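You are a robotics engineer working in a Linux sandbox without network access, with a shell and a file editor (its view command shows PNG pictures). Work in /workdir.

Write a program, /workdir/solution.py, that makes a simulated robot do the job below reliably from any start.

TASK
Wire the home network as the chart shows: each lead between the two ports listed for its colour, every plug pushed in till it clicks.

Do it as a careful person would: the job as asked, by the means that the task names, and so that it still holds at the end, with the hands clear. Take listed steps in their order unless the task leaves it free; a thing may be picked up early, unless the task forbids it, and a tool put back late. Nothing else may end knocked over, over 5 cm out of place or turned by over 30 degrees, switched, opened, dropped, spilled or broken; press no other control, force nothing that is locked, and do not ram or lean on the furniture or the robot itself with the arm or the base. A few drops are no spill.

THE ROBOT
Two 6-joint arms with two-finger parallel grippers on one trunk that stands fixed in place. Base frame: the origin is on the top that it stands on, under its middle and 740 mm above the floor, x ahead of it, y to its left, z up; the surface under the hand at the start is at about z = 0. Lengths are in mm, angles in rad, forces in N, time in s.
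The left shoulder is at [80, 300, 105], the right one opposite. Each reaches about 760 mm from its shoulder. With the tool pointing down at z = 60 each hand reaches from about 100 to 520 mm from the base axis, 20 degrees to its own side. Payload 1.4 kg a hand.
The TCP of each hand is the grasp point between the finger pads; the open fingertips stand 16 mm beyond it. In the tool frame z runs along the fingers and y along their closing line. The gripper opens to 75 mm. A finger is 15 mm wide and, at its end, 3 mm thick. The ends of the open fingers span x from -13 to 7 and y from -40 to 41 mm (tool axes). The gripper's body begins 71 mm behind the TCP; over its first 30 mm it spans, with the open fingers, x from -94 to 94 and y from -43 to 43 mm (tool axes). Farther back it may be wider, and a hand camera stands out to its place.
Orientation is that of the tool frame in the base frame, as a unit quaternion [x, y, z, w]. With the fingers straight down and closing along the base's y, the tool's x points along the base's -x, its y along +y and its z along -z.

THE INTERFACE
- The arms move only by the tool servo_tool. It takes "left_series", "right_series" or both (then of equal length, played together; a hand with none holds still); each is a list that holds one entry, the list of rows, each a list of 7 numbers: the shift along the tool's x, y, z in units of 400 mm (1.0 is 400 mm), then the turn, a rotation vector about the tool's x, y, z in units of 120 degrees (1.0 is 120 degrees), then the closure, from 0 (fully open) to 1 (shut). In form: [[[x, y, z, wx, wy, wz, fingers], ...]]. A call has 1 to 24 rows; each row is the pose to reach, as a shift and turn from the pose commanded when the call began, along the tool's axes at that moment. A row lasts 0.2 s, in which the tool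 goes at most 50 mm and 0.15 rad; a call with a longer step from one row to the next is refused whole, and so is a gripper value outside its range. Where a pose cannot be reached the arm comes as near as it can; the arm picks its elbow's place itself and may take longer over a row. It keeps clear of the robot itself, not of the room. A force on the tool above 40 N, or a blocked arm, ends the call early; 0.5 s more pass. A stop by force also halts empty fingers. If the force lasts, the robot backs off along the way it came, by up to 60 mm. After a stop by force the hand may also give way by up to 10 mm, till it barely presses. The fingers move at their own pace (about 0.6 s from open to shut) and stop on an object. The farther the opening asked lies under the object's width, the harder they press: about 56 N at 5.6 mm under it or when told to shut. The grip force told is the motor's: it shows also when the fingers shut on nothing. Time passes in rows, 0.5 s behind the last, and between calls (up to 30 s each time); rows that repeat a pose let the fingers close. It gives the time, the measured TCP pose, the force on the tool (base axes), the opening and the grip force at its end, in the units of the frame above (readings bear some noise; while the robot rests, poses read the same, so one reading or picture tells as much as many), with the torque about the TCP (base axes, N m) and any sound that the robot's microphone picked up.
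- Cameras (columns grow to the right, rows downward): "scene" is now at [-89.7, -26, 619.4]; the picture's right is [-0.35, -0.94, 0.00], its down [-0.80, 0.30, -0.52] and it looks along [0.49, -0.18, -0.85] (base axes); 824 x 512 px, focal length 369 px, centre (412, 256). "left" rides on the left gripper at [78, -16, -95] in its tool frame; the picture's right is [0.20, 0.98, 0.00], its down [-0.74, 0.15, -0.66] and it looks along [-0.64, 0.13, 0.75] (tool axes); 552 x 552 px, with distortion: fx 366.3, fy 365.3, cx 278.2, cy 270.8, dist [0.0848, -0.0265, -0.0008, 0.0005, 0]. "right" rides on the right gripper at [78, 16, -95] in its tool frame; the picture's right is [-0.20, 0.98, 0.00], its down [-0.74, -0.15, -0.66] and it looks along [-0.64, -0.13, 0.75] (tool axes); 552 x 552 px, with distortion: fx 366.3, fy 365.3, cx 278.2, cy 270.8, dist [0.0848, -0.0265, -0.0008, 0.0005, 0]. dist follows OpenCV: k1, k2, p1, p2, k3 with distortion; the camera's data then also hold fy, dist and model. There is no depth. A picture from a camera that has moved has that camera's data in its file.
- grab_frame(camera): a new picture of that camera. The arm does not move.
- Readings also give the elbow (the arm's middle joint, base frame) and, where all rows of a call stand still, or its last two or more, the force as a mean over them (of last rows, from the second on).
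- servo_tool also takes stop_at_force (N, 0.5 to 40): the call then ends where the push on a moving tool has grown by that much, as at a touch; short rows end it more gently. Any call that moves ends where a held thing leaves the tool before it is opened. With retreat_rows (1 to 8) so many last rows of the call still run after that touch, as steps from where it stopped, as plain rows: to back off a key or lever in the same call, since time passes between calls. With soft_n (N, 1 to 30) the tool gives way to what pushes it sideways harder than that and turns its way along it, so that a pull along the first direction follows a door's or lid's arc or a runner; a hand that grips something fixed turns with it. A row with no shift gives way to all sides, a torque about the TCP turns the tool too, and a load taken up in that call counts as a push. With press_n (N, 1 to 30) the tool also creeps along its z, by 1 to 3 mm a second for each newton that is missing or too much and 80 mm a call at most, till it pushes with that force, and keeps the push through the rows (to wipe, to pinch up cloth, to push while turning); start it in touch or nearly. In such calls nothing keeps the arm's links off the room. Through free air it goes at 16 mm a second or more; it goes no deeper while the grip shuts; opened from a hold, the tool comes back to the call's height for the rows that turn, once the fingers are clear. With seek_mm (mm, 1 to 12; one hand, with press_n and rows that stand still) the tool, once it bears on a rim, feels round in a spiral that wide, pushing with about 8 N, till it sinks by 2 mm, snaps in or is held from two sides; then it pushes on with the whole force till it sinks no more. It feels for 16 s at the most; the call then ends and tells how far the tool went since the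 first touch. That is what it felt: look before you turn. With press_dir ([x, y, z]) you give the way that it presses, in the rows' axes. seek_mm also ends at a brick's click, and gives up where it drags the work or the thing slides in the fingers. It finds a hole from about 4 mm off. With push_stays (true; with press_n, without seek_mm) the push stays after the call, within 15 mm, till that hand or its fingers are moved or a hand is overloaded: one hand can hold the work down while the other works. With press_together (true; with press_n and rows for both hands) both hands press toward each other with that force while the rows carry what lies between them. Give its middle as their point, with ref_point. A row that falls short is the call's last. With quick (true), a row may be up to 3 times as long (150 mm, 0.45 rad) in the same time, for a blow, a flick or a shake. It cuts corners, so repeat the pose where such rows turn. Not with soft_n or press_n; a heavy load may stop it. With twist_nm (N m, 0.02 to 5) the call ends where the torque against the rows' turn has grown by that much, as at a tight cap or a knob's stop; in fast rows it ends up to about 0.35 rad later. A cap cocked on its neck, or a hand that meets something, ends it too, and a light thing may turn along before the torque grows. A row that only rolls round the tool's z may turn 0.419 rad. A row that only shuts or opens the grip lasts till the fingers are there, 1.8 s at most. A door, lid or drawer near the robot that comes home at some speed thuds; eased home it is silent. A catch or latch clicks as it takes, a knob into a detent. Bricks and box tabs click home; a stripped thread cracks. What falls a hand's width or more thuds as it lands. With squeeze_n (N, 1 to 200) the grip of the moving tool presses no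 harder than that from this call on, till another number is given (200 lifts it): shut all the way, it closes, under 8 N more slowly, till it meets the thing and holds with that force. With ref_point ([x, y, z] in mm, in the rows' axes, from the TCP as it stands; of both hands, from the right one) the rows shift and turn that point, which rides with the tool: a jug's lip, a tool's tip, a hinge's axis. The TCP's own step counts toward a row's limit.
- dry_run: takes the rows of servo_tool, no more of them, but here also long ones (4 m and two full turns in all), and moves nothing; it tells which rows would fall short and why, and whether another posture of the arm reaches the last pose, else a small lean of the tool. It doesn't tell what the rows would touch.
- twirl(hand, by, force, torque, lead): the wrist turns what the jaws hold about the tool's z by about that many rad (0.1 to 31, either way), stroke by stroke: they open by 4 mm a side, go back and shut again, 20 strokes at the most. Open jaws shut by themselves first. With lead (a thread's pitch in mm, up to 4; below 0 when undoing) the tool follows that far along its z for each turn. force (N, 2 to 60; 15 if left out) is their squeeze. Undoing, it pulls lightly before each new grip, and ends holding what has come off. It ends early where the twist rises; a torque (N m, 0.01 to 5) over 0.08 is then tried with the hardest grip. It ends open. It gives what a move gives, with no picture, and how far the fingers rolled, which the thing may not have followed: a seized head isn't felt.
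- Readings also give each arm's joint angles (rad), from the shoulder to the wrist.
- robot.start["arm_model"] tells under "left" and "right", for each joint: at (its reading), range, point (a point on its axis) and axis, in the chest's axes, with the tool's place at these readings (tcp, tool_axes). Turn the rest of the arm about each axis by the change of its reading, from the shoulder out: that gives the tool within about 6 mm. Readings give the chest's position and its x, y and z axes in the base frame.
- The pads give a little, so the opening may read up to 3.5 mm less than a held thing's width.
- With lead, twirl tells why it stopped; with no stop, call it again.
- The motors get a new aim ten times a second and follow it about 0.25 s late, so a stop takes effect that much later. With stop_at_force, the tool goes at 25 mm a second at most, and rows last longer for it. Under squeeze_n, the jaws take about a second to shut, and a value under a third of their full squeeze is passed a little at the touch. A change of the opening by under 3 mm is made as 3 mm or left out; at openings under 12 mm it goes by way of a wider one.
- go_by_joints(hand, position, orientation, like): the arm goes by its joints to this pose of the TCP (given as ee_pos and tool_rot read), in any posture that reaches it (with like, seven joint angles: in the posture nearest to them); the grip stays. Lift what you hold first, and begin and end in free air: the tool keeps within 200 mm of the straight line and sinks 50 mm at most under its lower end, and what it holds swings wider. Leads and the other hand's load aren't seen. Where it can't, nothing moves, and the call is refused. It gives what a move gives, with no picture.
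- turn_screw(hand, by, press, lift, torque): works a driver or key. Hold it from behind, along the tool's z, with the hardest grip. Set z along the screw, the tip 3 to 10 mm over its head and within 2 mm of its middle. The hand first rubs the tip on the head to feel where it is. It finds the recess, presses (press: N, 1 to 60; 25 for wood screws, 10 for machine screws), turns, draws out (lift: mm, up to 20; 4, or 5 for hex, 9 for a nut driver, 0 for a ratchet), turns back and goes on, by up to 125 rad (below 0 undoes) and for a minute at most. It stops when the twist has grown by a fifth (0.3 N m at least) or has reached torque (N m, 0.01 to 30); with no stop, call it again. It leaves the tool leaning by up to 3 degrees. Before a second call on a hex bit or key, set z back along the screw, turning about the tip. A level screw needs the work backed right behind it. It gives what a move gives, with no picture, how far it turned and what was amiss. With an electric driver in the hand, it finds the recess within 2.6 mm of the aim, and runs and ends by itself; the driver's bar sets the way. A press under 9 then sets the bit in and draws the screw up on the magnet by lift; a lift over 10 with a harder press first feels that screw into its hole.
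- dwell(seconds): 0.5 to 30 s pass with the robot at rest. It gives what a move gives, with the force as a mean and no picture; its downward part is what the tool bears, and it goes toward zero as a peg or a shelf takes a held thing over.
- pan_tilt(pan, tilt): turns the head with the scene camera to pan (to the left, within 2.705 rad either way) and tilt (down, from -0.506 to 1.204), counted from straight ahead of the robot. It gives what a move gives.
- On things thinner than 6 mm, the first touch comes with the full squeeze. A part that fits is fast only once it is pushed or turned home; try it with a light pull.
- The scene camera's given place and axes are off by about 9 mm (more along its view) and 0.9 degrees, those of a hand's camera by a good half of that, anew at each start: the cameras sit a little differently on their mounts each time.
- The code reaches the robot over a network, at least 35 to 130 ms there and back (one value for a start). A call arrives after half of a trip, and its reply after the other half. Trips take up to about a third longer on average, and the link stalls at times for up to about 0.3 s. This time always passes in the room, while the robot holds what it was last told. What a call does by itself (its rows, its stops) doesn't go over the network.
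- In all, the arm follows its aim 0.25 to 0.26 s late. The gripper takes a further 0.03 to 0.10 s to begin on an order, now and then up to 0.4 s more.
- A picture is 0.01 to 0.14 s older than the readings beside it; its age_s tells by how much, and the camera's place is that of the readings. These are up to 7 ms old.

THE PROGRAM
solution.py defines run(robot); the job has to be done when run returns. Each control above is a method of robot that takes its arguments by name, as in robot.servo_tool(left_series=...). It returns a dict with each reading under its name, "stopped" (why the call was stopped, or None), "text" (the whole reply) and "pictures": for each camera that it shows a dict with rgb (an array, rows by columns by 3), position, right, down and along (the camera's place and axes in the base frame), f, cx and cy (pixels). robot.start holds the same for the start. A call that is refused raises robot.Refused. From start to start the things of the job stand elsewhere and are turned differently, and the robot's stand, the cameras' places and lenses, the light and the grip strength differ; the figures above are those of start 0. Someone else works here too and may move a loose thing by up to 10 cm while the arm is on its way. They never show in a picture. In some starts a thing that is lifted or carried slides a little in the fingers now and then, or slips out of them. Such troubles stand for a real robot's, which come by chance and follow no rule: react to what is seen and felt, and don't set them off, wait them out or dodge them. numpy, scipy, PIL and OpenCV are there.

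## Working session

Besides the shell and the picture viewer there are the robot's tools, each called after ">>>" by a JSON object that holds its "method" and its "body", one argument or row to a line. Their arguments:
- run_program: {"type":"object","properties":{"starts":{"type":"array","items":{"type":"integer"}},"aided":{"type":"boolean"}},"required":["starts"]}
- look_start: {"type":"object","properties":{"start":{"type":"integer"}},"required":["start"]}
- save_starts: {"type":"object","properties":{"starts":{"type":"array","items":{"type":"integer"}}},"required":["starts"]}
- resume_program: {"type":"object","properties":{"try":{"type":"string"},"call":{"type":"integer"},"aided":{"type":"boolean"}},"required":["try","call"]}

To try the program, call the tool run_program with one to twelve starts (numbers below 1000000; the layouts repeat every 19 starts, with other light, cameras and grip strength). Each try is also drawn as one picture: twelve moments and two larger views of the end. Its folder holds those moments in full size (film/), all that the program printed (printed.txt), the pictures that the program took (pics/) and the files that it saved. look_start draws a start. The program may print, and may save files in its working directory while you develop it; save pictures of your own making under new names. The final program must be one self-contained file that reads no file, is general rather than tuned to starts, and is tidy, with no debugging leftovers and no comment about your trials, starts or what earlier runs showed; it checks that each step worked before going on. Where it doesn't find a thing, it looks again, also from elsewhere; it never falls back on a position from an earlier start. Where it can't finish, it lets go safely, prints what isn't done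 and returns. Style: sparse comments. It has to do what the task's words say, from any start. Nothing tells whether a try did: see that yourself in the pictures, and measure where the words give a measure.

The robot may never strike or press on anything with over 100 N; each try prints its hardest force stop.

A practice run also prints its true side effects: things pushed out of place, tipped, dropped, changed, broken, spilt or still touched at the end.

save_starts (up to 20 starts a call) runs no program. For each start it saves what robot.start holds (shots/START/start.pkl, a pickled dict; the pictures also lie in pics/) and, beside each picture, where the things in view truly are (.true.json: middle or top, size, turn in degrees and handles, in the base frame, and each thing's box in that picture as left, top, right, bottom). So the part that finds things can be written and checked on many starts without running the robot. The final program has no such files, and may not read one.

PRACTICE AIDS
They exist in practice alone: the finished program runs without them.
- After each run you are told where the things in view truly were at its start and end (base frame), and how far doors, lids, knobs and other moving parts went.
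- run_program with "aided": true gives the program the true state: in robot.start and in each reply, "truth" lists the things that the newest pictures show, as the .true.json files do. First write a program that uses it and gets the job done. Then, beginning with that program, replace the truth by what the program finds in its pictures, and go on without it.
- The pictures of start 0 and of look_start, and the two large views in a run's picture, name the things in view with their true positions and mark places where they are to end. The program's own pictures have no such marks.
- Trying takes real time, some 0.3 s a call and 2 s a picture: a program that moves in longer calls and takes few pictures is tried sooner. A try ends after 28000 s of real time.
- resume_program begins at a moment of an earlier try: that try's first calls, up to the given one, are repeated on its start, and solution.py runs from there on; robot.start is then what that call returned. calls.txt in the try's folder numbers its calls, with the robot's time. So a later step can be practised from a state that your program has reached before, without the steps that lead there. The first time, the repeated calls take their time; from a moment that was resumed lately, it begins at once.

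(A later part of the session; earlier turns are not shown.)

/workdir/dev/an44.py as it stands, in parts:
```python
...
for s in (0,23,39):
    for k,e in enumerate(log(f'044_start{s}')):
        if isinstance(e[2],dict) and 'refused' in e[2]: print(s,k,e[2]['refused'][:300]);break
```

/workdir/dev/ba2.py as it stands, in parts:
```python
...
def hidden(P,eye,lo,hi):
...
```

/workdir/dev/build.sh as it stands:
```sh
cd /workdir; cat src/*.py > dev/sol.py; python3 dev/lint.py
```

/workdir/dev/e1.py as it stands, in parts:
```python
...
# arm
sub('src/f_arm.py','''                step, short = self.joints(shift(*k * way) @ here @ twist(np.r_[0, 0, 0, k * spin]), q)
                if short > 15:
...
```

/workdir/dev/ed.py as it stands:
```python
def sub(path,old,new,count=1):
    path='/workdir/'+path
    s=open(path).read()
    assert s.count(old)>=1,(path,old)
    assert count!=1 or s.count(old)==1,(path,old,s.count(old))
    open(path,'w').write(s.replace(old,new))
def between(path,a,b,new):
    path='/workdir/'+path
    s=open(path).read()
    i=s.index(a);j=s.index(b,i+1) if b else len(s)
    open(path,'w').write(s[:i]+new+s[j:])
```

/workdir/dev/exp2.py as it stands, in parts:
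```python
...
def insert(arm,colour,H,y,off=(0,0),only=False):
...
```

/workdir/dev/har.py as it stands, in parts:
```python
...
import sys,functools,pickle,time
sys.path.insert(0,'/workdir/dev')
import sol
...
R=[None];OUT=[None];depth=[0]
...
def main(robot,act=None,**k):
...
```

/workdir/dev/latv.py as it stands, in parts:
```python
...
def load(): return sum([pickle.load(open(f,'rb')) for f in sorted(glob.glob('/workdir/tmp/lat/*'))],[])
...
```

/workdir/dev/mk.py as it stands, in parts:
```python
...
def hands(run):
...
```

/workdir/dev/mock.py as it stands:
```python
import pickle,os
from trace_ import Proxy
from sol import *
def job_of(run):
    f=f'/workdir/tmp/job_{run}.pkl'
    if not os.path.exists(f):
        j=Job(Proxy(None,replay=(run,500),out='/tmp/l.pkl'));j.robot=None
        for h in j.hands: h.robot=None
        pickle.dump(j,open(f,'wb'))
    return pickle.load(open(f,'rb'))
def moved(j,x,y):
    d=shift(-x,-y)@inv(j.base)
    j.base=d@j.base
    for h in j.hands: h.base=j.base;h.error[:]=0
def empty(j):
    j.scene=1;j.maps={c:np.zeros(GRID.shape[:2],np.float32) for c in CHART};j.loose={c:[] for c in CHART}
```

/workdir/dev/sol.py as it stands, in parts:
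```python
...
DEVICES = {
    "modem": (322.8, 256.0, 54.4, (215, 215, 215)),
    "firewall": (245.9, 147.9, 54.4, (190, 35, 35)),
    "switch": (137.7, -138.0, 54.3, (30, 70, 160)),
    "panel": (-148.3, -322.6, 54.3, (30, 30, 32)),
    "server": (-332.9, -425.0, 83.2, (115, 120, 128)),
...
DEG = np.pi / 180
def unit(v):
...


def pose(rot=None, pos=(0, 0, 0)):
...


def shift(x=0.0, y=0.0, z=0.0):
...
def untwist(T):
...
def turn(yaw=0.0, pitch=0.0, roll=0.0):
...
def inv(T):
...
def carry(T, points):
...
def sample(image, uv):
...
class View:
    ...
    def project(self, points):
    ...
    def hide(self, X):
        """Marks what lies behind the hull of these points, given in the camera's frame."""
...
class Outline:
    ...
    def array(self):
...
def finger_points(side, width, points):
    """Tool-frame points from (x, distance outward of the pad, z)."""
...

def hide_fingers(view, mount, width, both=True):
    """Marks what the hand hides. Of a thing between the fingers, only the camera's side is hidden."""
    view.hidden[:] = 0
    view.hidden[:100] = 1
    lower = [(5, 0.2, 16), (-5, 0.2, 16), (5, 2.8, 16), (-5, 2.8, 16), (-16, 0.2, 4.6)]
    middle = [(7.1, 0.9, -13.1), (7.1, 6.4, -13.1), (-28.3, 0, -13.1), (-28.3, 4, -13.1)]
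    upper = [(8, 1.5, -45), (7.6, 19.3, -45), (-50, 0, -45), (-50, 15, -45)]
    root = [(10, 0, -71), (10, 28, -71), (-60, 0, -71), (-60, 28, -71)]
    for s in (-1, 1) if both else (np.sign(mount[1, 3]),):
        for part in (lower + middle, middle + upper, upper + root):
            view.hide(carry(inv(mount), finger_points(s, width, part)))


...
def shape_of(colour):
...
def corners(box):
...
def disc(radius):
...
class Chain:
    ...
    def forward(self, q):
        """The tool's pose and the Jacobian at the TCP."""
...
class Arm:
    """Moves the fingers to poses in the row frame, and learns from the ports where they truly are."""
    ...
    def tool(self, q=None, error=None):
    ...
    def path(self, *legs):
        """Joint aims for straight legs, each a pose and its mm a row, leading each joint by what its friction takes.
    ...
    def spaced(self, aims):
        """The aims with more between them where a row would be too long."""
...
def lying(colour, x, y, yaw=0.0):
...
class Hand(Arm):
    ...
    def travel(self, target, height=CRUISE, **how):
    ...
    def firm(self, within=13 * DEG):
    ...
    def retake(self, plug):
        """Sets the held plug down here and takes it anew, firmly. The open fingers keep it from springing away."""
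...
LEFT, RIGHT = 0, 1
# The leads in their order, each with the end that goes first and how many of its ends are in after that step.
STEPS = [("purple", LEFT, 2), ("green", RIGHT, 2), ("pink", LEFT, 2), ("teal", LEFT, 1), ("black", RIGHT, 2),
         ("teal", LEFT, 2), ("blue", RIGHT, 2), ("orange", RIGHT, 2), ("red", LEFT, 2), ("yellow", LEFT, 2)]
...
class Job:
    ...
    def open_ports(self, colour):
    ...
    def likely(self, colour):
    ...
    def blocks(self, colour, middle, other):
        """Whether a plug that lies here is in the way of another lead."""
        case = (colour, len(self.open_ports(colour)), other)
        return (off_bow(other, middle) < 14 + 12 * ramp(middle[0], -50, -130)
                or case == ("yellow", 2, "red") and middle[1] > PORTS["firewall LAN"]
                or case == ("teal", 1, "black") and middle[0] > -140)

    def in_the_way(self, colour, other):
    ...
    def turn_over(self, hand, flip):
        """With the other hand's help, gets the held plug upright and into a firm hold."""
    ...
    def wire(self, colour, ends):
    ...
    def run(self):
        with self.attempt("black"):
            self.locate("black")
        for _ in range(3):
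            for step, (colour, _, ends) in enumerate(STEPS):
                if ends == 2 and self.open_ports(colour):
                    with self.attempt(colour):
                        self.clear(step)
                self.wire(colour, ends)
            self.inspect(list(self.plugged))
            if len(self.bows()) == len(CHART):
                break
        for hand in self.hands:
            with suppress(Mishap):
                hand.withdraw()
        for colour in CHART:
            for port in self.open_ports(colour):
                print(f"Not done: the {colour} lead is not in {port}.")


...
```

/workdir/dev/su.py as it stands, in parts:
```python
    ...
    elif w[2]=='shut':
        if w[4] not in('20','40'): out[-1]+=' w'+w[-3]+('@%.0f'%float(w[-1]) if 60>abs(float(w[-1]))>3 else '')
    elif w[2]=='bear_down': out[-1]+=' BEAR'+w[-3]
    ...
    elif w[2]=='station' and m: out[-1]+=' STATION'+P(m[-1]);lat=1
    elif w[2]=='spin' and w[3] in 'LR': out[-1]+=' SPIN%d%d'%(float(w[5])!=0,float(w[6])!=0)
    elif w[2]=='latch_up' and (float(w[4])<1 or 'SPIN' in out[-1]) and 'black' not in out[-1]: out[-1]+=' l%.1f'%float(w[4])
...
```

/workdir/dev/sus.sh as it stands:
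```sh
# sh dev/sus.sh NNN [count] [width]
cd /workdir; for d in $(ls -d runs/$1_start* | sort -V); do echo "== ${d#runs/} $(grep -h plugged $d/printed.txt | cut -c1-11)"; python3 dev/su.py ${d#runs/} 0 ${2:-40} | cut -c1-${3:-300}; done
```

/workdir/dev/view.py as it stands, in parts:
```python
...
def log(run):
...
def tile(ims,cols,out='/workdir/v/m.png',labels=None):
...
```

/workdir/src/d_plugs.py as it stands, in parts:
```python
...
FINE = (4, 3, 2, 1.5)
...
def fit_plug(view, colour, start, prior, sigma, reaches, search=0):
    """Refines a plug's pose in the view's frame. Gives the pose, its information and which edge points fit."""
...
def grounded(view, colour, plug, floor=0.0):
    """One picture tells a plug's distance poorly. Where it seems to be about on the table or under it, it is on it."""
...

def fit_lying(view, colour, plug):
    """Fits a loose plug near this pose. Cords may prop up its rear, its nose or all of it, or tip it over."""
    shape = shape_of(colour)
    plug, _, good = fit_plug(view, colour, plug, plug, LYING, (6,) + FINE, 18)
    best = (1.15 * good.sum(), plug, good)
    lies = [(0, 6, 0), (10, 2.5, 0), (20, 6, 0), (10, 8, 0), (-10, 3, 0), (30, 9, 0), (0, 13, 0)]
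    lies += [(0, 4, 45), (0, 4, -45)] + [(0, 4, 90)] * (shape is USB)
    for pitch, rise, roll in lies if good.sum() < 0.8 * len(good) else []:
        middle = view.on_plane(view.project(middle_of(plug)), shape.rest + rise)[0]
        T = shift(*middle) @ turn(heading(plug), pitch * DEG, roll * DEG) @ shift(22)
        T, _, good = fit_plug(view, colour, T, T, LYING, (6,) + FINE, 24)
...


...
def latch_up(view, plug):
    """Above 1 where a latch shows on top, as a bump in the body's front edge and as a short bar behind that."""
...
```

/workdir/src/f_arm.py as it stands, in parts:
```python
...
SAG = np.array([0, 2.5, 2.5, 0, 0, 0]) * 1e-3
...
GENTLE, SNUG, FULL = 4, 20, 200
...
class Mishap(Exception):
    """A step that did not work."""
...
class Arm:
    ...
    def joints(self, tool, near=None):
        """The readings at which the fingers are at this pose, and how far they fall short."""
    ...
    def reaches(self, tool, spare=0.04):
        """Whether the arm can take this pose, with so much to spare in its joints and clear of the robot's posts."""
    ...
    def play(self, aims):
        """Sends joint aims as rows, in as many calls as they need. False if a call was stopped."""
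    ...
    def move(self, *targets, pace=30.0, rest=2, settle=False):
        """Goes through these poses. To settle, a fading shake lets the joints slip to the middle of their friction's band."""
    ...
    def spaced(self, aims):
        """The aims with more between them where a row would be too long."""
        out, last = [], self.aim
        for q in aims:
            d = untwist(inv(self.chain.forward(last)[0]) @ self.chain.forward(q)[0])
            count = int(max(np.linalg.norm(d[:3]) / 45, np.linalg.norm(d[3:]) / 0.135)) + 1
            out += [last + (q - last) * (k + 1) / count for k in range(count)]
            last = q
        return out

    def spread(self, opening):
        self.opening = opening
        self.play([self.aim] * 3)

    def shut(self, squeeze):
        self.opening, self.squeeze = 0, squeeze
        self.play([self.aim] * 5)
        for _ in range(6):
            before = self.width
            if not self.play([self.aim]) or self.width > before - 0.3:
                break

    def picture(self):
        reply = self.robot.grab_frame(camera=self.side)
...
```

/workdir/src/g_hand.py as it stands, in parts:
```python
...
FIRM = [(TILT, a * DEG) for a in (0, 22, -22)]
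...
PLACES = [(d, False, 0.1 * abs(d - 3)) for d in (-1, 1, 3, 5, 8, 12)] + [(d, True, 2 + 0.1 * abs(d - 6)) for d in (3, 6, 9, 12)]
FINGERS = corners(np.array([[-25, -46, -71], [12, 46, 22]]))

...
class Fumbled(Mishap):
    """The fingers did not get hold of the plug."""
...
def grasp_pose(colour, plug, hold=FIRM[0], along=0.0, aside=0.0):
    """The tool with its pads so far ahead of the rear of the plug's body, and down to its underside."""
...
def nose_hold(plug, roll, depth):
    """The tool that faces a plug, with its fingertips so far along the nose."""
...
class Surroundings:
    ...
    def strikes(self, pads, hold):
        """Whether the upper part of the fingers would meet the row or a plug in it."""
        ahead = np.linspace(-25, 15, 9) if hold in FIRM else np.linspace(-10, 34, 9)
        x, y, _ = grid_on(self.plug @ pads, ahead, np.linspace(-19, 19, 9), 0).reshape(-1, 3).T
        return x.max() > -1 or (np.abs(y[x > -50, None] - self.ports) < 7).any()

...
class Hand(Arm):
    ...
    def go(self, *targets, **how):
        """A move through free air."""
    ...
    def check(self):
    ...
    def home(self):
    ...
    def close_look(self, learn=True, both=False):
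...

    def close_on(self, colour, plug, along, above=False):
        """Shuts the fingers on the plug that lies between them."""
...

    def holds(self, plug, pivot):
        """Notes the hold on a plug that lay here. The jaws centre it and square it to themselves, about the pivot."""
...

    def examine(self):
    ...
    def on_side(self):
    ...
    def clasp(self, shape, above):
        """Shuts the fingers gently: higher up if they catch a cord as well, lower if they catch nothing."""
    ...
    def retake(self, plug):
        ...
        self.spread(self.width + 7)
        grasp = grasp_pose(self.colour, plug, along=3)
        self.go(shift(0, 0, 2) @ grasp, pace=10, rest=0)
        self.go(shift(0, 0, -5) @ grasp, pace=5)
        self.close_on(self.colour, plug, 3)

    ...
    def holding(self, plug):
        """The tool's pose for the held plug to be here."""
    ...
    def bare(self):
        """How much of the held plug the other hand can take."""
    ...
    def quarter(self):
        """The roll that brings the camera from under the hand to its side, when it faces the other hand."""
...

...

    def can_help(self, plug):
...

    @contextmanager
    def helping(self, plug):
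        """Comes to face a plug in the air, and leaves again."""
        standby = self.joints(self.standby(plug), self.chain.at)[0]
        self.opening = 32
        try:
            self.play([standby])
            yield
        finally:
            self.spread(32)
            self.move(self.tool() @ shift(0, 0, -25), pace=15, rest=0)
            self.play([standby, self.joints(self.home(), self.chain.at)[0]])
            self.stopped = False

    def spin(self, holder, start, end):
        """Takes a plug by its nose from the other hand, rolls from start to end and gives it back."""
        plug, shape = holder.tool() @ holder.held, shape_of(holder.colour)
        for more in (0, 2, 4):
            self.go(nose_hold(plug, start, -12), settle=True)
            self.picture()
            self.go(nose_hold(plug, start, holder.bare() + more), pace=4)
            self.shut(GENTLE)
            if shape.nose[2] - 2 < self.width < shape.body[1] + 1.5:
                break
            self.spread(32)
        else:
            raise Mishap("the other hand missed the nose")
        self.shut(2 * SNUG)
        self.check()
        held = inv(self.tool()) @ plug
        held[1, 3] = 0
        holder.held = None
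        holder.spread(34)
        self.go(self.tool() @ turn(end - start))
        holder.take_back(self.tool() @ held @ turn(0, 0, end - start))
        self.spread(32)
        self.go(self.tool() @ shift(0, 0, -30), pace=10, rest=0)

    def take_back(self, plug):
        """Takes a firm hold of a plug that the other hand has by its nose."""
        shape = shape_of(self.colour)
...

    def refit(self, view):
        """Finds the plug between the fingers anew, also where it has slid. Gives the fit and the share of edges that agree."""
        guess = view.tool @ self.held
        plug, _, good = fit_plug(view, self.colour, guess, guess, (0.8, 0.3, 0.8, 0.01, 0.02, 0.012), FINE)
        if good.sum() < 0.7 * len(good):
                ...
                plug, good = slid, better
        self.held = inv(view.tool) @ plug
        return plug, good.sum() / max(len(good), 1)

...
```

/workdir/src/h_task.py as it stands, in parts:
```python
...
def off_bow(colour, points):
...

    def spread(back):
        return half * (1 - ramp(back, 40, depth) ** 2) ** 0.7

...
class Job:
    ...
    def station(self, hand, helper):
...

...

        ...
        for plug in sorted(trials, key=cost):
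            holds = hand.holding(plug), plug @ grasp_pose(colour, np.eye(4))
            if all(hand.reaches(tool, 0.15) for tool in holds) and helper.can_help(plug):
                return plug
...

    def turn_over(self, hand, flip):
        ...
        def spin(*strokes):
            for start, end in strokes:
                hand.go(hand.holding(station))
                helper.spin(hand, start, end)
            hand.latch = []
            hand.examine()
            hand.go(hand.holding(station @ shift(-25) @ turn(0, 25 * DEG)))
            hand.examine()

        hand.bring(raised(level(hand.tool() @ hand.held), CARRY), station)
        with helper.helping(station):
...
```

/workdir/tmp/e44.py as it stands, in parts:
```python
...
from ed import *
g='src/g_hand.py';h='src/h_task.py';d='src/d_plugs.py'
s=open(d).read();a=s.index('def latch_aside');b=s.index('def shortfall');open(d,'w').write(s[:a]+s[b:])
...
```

View /workdir/v/m.png

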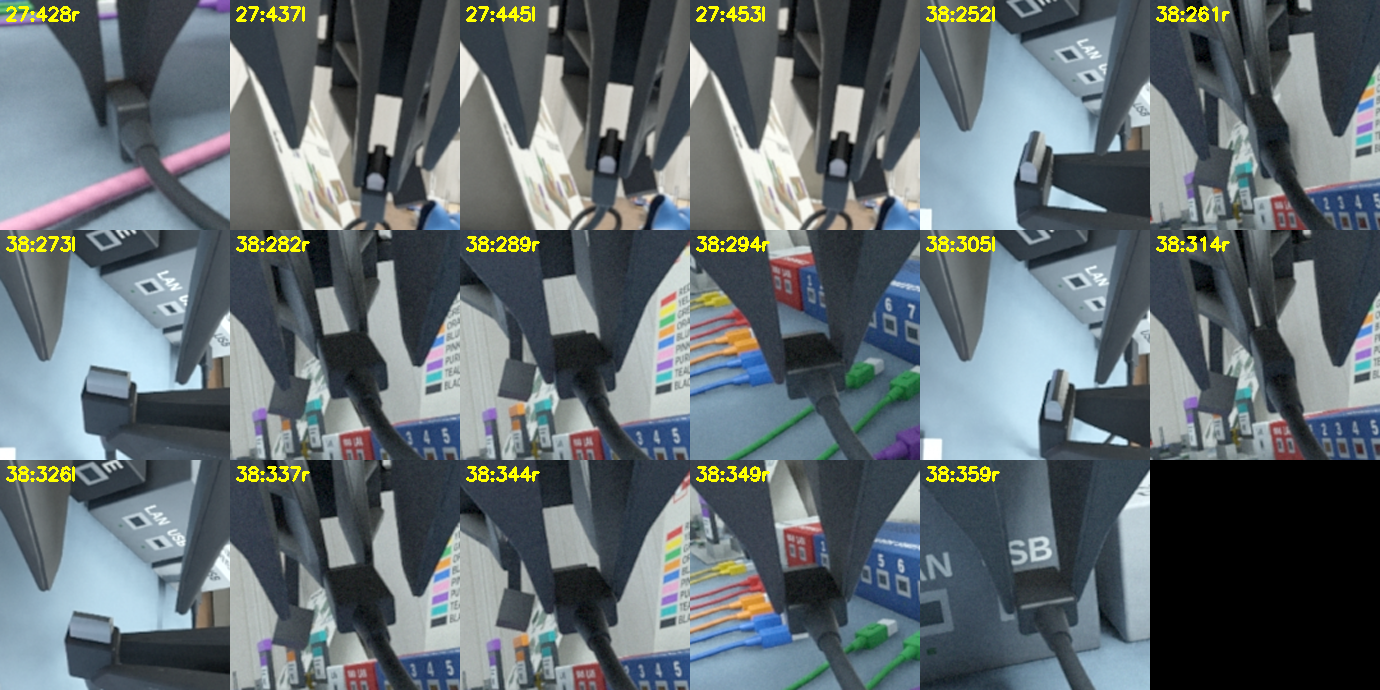

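```bash
cd /workdir/dev; cat > an45.py <<'E'
import sys,os,copy
s=sys.argv[1]
os.makedirs(f'/tmp/rp{s}',exist_ok=True);sys.path.insert(0,'/workdir/dev');os.chdir(f'/tmp/rp{s}')
import har,x44
from har import *
out=[];J=[]
pic=Arm.picture
def picture(a):
    v=pic(a)
    if sys._getframe(2).f_code.co_name=='spin':
        H=[h for h in J[0].hands if h is not a][0]
        out.append((s,R[0].n-1,copy.deepcopy(v),H.tool(),H.width,H.held,H.colour,a.tool()))
    return v
Arm.picture=picture
def act(j): J.append(j);x44.act(j)
try: har.main(None,act,replay=(f'044_start{s}',9999),limit=1e9)
except BaseException as e: print(repr(e))
pickle.dump(out,open(f'/workdir/tmp/g{s}.pkl','wb'));print(s,len(out))
E
time (for s in 3 22 8 27 46 13 32 38 0 39; do echo $s; done | OMP_NUM_THREADS=1 xargs -P2 -n1 python3 an45.py 2>&1 | grep -E "^[0-9]+ [0-9]+$|DIVER|DIFFER" | tr '\n' ';'); rm -rf /tmp/rp*
```

```text
22 5;3 5;REPLAY ARGS DIFFER at call 256;SystemExit('REPLAY DIVERGED at call 259: servo_tool vs go_by_joints');8 4;27 3;REPLAY ARGS DIFFER at call 260;SystemExit('REPLAY DIVERGED at call 264: servo_tool vs go_by_joints');13 4;46 1;REPLAY ARGS DIFFER at call 260;SystemExit('REPLAY DIVERGED at call 261: grab_frame vs servo_tool');38 4;32 3;REPLAY ARGS DIFFER at call 267;SystemExit('REPLAY DIVERGED at call 268: grab_frame vs servo_tool');0 2;REPLAY ARGS DIFFER at call 271;SystemExit('REPLAY DIVERGED at call 272: grab_frame vs go_by_joints');39 1;
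real	4m29.054s
user	8m45.411s
sys	0m2.113s
```

```bash
cd /workdir; cat > tmp/e45.py <<'E'
import sys;sys.path.insert(0,'/workdir/dev')
from ed import *
between('src/c_fingers.py','def hide_fingers',None,'''def hide_finger(view, tool, side, width):
    """Marks what a finger hides, for a tool pose in the camera's frame."""
    lower = [(5, 0.2, 16), (-5, 0.2, 16), (5, 2.8, 16), (-5, 2.8, 16), (-16, 0.2, 4.6)]
    middle = [(7.1, 0.9, -13.1), (7.1, 6.4, -13.1), (-28.3, 0, -13.1), (-28.3, 4, -13.1)]
    upper = [(8, 1.5, -45), (7.6, 19.3, -45), (-50, 0, -45), (-50, 15, -45)]
    root = [(10, 0, -71), (10, 28, -71), (-60, 0, -71), (-60, 28, -71)]
    for part in (lower + middle, middle + upper, upper + root):
        view.hide(carry(tool, finger_points(side, width, part)))


def hide_fingers(view, mount, width, both=True):
    """Marks what the hand hides. Of a thing between the fingers, only the camera's side is hidden."""
    view.hidden[:] = 0
    view.hidden[:100] = 1
    for side in (-1, 1) if both else (np.sign(mount[1, 3]),):
        hide_finger(view, inv(mount), side, width)


def finger_match(view, tool, width, moves):
    """How well the other hand's fingers match the picture, for each of these shifts of its pose."""
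    def edges(image, strength):
        gradient = np.dstack(np.gradient(cv2.GaussianBlur(np.float32(image), (0, 0), 1.5)))
        return gradient / (np.linalg.norm(gradient, axis=-1, keepdims=True) + strength)

    seen = edges(np.log(view.rgb.max(-1) + 25), 0.04) * (cv2.dilate(view.hidden, disc(4)) == 0)[..., None]
    view.hidden[:] = 0
    for side in (-1, 1):
        hide_finger(view, inv(view.T) @ tool, side, width)
    u, v = np.int32(np.clip(np.round(view.project(tool[:3, 3])), 70, view.size - 71))
    fingers = edges(1 - cv2.erode(view.hidden, disc(1)), 0.2)[v - 70:v + 71, u - 70:u + 71]
    return sample(cv2.matchTemplate(seen, fingers, cv2.TM_CCORR), view.project(tool[:3, 3] + moves) - 70) / np.abs(fingers).sum()
''')
E
python3 tmp/e45.py; sh dev/build.sh; cd dev; cat > an46.py <<'E'
from view import *
from sol import *
import copy
np.set_printoptions(precision=1,suppress=True)
moves=np.moveaxis(np.mgrid[-14:15,-14:15,-14:15],0,-1).astype(float)
ims=[];lab=[]
for s in (3,22,8,27,46,13,32,38,0,39):
    D=pickle.load(open(f'/workdir/tmp/g{s}.pkl','rb'))
    for _,k,v,H,w,held,c,G in [D[0],D[-1]][:len(D)]:
        v2=copy.deepcopy(v)
        sc=finger_match(v2,H,w,moves)-0.0003*(moves**2).sum(-1)
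        m=moves.reshape(-1,3)[sc.argmax()]
        print(s,k,(H@held)[:3,:3].T@m,'%.2f'%sc.max())
        im=np.uint8(255*(v.rgb[...,::-1]/255)**.7).copy()
        v2.hidden[:]=0
        for side in(-1,1): hide_finger(v2,inv(v.T)@shift(*m)@H,side,w)
        im=cv2.resize(im,None,fx=2,fy=2);mask=cv2.resize(cv2.erode(v2.hidden,disc(1)),None,fx=2,fy=2)
        cv2.drawContours(im,cv2.findContours(mask,cv2.RETR_LIST,cv2.CHAIN_APPROX_NONE)[0],-1,(0,0,255),1)
        sh=shape_of(c)
        for p in v.project(carry(shift(*m)@H@held,corners(sh.nose_box))): cv2.circle(im,tuple(np.int32(2*p+1)),2,(0,255,0),-1)
        ims.append(cv2.resize(im[420:820,360:760],(230,230),interpolation=cv2.INTER_AREA));lab.append(f'{s}:{k}')
tile(ims,6,labels=lab)
E
python3 an46.py
```

```text
unused ['finger_match']
3 231 [-0.5 -0.7  1.5] 0.34
3 409 [-2.6 -1.   1.5] 0.36
22 215 [1.  0.  1.7] 0.32
22 387 [0.1 1.  2.2] 0.35
8 180 [-2.6 -1.5  0.4] 0.26
8 716 [ -7.7   8.  -11.7] 0.19
27 437 [3.5 3.  6.1] 0.19
27 453 [4.3 3.  5.6] 0.18
46 201 [ 0.1 -1.2 -1.2] 0.27
13 185 [ 1.  -4.1  1.8] 0.19
13 504 [-1.  -4.9  0.6] 0.24
32 205 [0.6 0.2 3.1] 0.19
32 593 [-2.4  1.   3.7] 0.30
38 252 [-1.9 -0.9  4.5] 0.37
38 326 [-0.8 -2.4  1.6] 0.39
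0 591 [-0.1 -0.7  5.8] 0.35
0 610 [ 0.1 -3.7  4.5] 0.33
39 406 [0.6 3.1 2. ] 0.30
```

View /workdir/v/m.png

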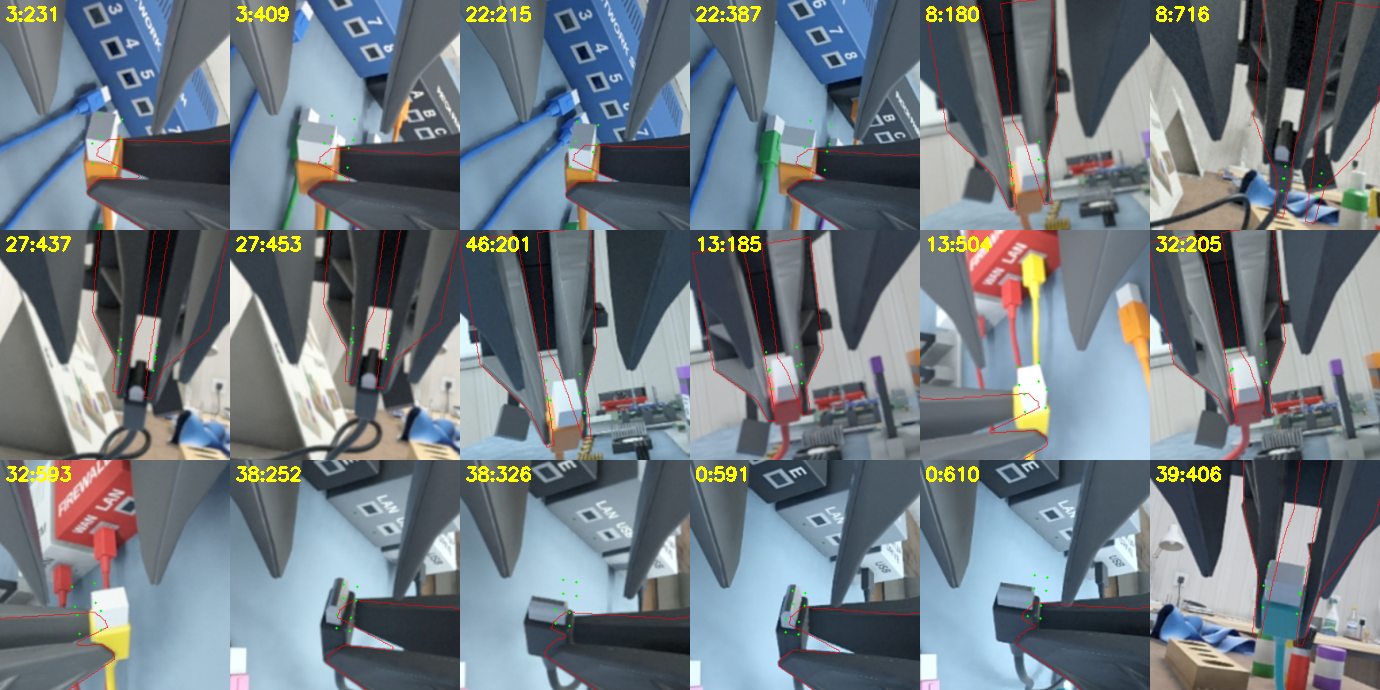

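```bash
cd /workdir; cat > tmp/e46.py <<'E'
import sys;sys.path.insert(0,'/workdir/dev')
from ed import *
g='src/g_hand.py';h='src/h_task.py';f='src/f_arm.py'
between(f,'        out, last = [], self.aim\n','    def spread(','''        out, last = [], self.aim
        for q in aims:
            count, excess = 0, 1
            while excess >= 1:
                count = int(count * excess) + 1
                steps = np.linspace(last, q, count + 1)
                poses = [self.chain.forward(step)[0] for step in steps]
                rows = np.array([untwist(inv(a) @ b) for a, b in zip(poses, poses[1:])])
                excess = (np.linalg.norm(rows.reshape(-1, 2, 3), axis=-1) / (46, 0.138)).max()
            out += list(steps[1:])
            last = q
        return out

    def allowed(self, *tools):
        """Whether the robot itself finds these poses in reach."""
        rows = self.rows([self.joints(tool, self.chain.at)[0] for tool in tools])
        with suppress(self.robot.Refused):
            return "robot's body" not in self.robot.dry_run(**{self.side + "_series": [rows]})["text"]
        return True

''')
between(g,'    def close_on(','    def holds(','''    def close_on(self, colour, plug, along, above=False, on_side=False):
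        """Shuts the fingers on the plug that lies between them."""
        shape, view = shape_of(colour), self.close_look(learn=False, both=True)
        view.T = self.tool() @ self.mount
        plug = fit_close(view, colour, plug, on_side)
        self.latch = [latch_up(view, plug)]
        pivot = shift(shape.back + 7.5 + along)
        ahead = unit(-self.tool()[:3, 0] * (1, 1, 0))
        spot = (plug @ pivot)[:3, 3] - carry(self.tool(), (5, 0, 16))
        off = np.clip(spot @ ahead - 5, -8, 8)
        # Where the plug lies on something, the fingertips must stay above that.
        rise = spot[2] - shape.rest if spot[2] > 10.5 else 0
        if abs(off) > 3.5 or rise:
            there = shift(*off * ahead[:2], rise) @ self.tool()
            self.go(shift(0, 0, 4) @ self.tool(), shift(0, 0, 4) @ there, there, pace=3)
        elif not above:
            self.play([self.q - SAG])
        self.clasp(shape, above or rise)
        self.colour, self.gripped = colour, self.width
        self.holds(fit_close(view, colour, plug, True) if self.on_side() else plug, pivot)
        self.examine()

''')
sub('src/d_plugs.py','def fit_lying(','''def fit_close(view, colour, plug, on_side):
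    """Fits the plug that lies between the open fingers."""
    shape = shape_of(colour)
    roll, floor = turn(0, 0, on_side * 90 * DEG), on_side * (shape.body[1] / 2 - shape.rest)
    plug = (grounded(view, colour, plug, floor) if on_side else plug) @ roll
    plug = fit_plug(view, colour, plug, plug, (2, 2, 2, 0.03, 0.02, 0.04), (6,) + FINE, 10)[0]
    return grounded(view, colour, plug @ inv(roll), floor)


def fit_lying(''')
sub(g,'self.close_on(self.colour, plug, 3)','self.close_on(self.colour, plug, 2, on_side=self.on_side())')
sub(g,'grasp = grasp_pose(self.colour, plug, along=3)','grasp = grasp_pose(self.colour, plug, along=2)')
sub(g,'''        guess = view.tool @ self.held
        plug, _, good''','''        roll = turn(0, 0, self.on_side() * 90 * DEG)
        guess = view.tool @ self.held @ roll
        plug, _, good''')
sub(g,'''        self.held = inv(view.tool) @ plug
        return plug, good''','''        self.held = inv(view.tool) @ plug @ inv(roll)
        return plug, good''')
between(g,'    @contextmanager\n    def helping','    def refit(','''    @contextmanager
    def helping(self, holder):
        """Comes to face the plug in the other hand, and leaves again. Gives how far that hand is seen to be off its readings."""
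        plug, match = holder.tool() @ holder.held, -0.0006 * (NEARBY ** 2).sum(-1)
        standby = self.joints(self.standby(plug), self.chain.at)[0]
        self.opening = 44
        try:
            self.play([standby])
            for share in (0, 0.5, 1):
                self.go(nose_hold(plug, share * self.quarter(), -20), rest=4)
                match += finger_match(self.picture(), holder.tool(), holder.width, NEARBY)
            yield shift(*NEARBY.reshape(-1, 3)[match.argmax()])
        finally:
            self.spread(32)
            self.move(self.tool() @ shift(0, 0, -20), pace=15, rest=0)
            self.play([standby, self.joints(self.home(), self.chain.at)[0]])
            self.stopped = False

    def spin(self, holder, gap, start, end):
        """Takes a plug by its nose from the other hand, rolls from start to end and gives it back."""
        plug, shape = gap @ holder.tool() @ holder.held, shape_of(holder.colour)
        self.opening = 28
        self.go(nose_hold(plug, start, -12), settle=True)
        self.picture()
        for more in (0, 3, 6):
            self.go(nose_hold(plug, start, holder.bare() + more), pace=5)
            self.shut(SNUG)
            if shape.nose[2] - 2 < self.width < shape.body[1] + 1.5:
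                break
            self.spread(28)
        else:
            raise Mishap("the other hand missed the nose")
        self.check()
        held = inv(self.tool()) @ plug @ shift(-more)
        held[1, 3], holder.held, self.squeeze = 0, None, 2 * SNUG
        holder.spread(30)
        self.go(self.tool() @ turn(end - start))
        holder.take_back(inv(gap) @ self.tool() @ held @ turn(0, 0, end - start))
        self.spread(28)
        self.go(self.tool() @ shift(0, 0, -25), pace=10, rest=0)

    def take_back(self, plug):
        """Takes a firm hold of a plug that the other hand has by its nose."""
        shape = shape_of(self.colour)
        for deeper in (0.5, 4, -3):
            self.go(plug @ shift(0, 0, -deeper) @ grasp_pose(self.colour, np.eye(4), along=2), pace=12, settle=True)
            self.shut(SNUG)
            if shape.body[2] - 2 < self.width < shape.body[1] + 1.5:
                return self.holds(plug, shift(shape.back + 9.5))
            self.spread(30)
        raise Fumbled("the grip missed")

''')
sub(g,'FINGERS = corners(','NEARBY = np.mgrid[-12:13, -12:13, -12:13].reshape(3, 25, -1).T\nFINGERS = corners(')
sub(g,'''        ahead = np.linspace(-25, 15, 9) if hold in FIRM else np.linspace(-10, 34, 9)
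''','''        tall = DEVICES["server"][1] - 25 < self.plug[1, 3] < DEVICES["server"][0] + 25
        ahead = np.linspace(-25, 15, 9) if hold in FIRM else np.linspace(-10, 34 + 12 * tall, 9)
''')
sub(h,'''            if all(hand.reaches(tool, 0.15) for tool in holds) and helper.can_help(plug):''','''            if all(hand.reaches(tool, 0.15) for tool in holds) and helper.can_help(plug) and hand.allowed(*holds):''')
sub(h,'''            holds = hand.holding(plug), plug @ grasp_pose(colour, np.eye(4))''','''            holds = hand.holding(plug), plug @ grasp_pose(colour, shift(-25))''')
sub(h,'helper.spin(hand, start, end)','helper.spin(hand, gap, start, end)')
sub(h,'''station)
        with helper.helping(station):''','''station)
        hand.go(hand.holding(station))
        with helper.helping(hand) as gap:''')
sub(h,'''                hand.go(hand.holding(station))
                helper.spin''','''                helper.spin''')
sub(h,'''            hand.latch = []
            hand.examine()
            hand.go(hand.holding(station @ shift(-25) @ turn(0, 25 * DEG)))
            hand.examine()
''','''            hand.latch = []
            for plug in (station @ shift(-20) @ turn(0, 25 * DEG), station):
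                hand.go(hand.holding(plug), rest=3)
                hand.gripped = hand.width
                hand.examine()
''')
sub('dev/su.py',"(float(w[5])!=0,float(w[6])!=0)","(float(w[-2])!=0,float(w[-1])!=0)")
sub('dev/su.py',"if w[4] not in('20','40'): out","if w[4]!='20' or 'SPIN' in out[-1] and '>' not in out[-1].split('SPIN')[-1]: out")
E
python3 tmp/e46.py; sh dev/build.sh; python3 dev/su.py 041_start89 0 60 | grep -nE "tea|bla" | cut -c1-170 | head -9; python3 dev/su.py 041_start91 0 60 | grep -nE "tea|bla" | cut -c1-170| head -8; cat dev/sc.py
```

```text
5:ok 622 pin>sw6 pin>paE tea>sw8
6:870 black R <-93 -369 -0|-17 1> at12 room2.6 COV w15.8 > baUSB,,,,.*
7:973 black R <-85 -325 1|58 -1> w15.5 > seUSB,,,.*
8:1029 teal R <-18 -346 3|-36 -3> !!fingers:no room for fing
9:1037 teal R <-18 -346 3|-36 -3> !!fingers:no room for fing
10:1042 teal FETCH <-18 -346 3|-36 -3> w4.0 lay<-180 -328 6|-85 0>
11:1071 teal R <-177 -328 3|-79 -2> w13.9 > seLAN,,.,... push*
40:2837 teal R <-165 -463 11|-6 -9> at-1 room0.2 L w13.5 l0.8 > sw8.*
41:2945 black R <-140 -360 2|-14 2> at12 shallow COV w15.6@4 > baUSB,,.,... push*
42:3037 black R <-80 -287 4|53 -3> room-1.2 COV w15.6 > seUSB,,.,... push*
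43:3142 teal R <-20 -457 6|-93 0> !!fingers:no room for fing
44:3174 teal R <-20 -457 6|-93 0> !!fingers:no room for fing
45:3202 teal FETCH <-20 -457 6|-93 0> !!pinch:cord is not ther
46:3267 teal R <-21 -458 6|-93 0> h22 !!fingers:no room for fing
47:3287 teal R <-21 -458 6|-93 0> h22 !!hover:is not there
# python3 sc.py cols RUN[:from[:to[:step]]]... : the table from the scene camera at each overview (env Y="left right")
from view import *
import view
from sol import View
cols=int(sys.argv[1]);ims=[];lab=[]
Y=list(map(float,os.environ.get('Y','400 -540').split()));s=1380/cols/(Y[0]-Y[1])
x,y=np.meshgrid(np.arange(40,-350,-1/s),np.arange(Y[0],Y[1],-1/s),indexing='ij')
for a in sys.argv[2:]:
    run,*r=a.split(':');run=run if '_' in run else os.environ.get('R','037')+'_start'+run;L=log(run);r=list(map(int,r))+[0,99999,1][len(r):]
    head=next(e[2]['T'] for e in L if e[0]=='note' and e[1]=='scene')
    for k in [k for k in range(r[0],min(r[1],len(L))) if L[k][0]=='grab_frame' and L[k][1]['camera']=='scene'][::r[2]]:
        v=View(pic(run,k));v.T=head;uv=v.project(np.dstack([x,y,0*x+4])).astype(np.float32)
        ims.append(np.clip(cv2.remap(v.rgb,uv,None,cv2.INTER_CUBIC),0,255)[...,::-1].astype(np.uint8));lab.append(f'{run[9:]}:{k}')
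    view._c.clear()
tile(ims,cols,labels=lab)
```

```bash
cd /workdir/dev; R=041 Y="-40 -560" python3 sc.py 4 89:700:1030 91:2760:3150
```

```text
(no output)
```

View /workdir/v/m.png

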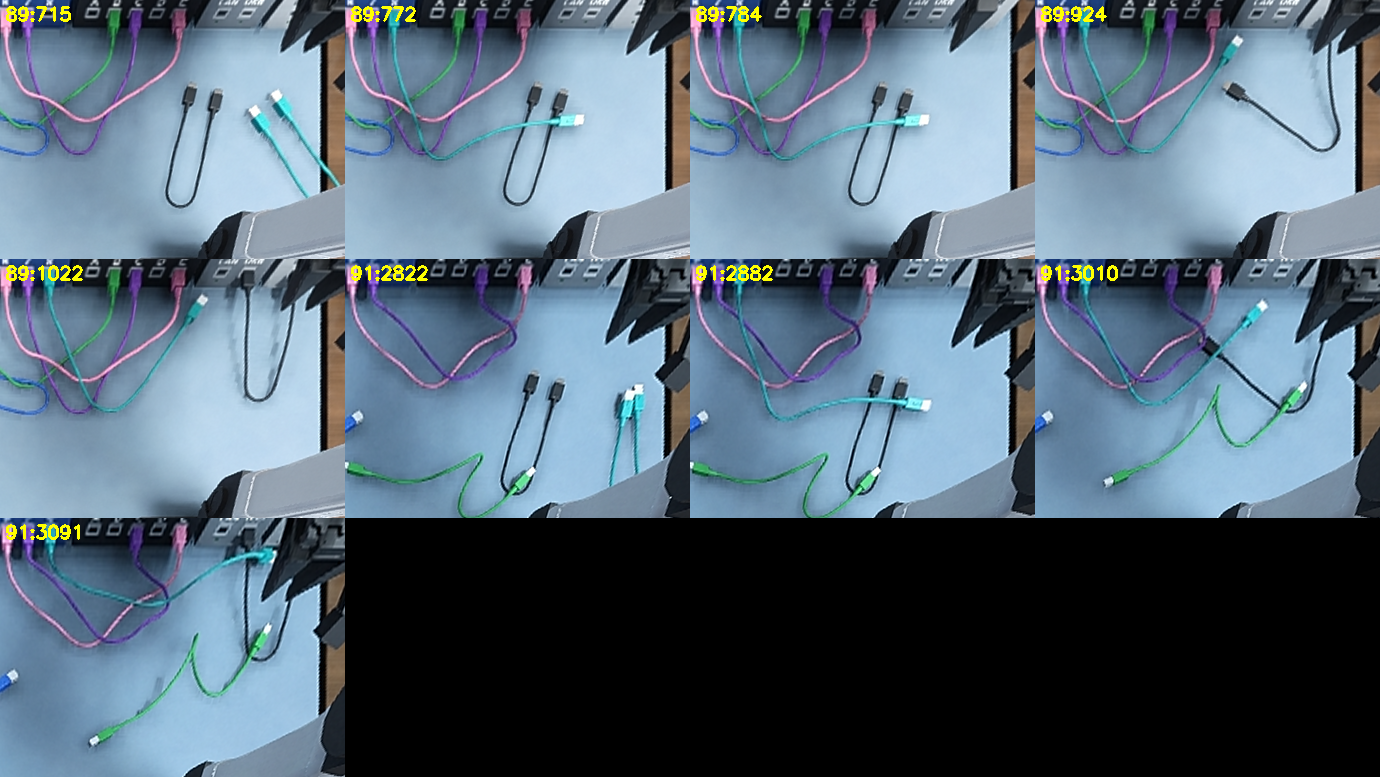

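```bash
cd /workdir; cat > tmp/e47.py <<'E'
import sys;sys.path.insert(0,'/workdir/dev')
from ed import *
h='src/h_task.py'
sub(h,'''        case = (colour, len(self.open_ports(colour)), other)
''','''        case = (colour, len(self.open_ports(colour)), other)
        behind_plugs = min([seen.middle[0] - 55 for seen in self.likely(other)] + [-140])
''')
sub(h,'"black") and middle[0] > -140)','"black") and middle[0] > behind_plugs)')
sub(h,'''                self.wire(colour, ends)
''','''                self.wire(colour, ends)
                if ends == 1 and not self.in_the_way(STEPS[step + 1][0], colour):
                    self.wire(colour, 2)
''')
sub(h,"how many of its ends are in after that step.","how many of its ends must be in before the next.")
E
python3 tmp/e47.py; sh dev/build.sh; cp -r src dev/src_old11; printf 'import sys\nsys.path.insert(0,"/workdir/dev")\nimport har\ndef run(robot): har.main(robot,limit=2200)\n' > solution.py
cd dev; cat > an47.py <<'E'
# smoke test with a fake robot that follows its aims
from mock import *
import sol,copy
from view import pic
j=job_of('041_start76');empty(j)
P=pic('044_start38',252)
class Fake:
    Refused=ZeroDivisionError
    def grab_frame(s,camera): return {'pictures':{camera:P}}
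    def dry_run(s,**k): return {'text':'ok'}
for h in j.hands: h.robot=Fake()
def play(a,aims):
    aims=a.spaced(aims);a.rows(aims);a.aim=aims[-1];a.q=aims[-1]+SAG;a.width=a.opening or 11.8;return True
Arm.play=play
H=j.hands[1];P0=lying('teal',-100,-300)
H.travel(grasp_pose('teal',P0));H.close_on('teal',P0,3);print(H.on_side(),H.firm(),H.bare())
H.retake(P0)
import time;t=time.time();j.turn_over(H,True);print('ok',time.time()-t,H.held[:3,3])
E
python3 an47.py
```

```text
True True 11
ok 1.6625959873199463 [-26.05  -0.    26.42]
```

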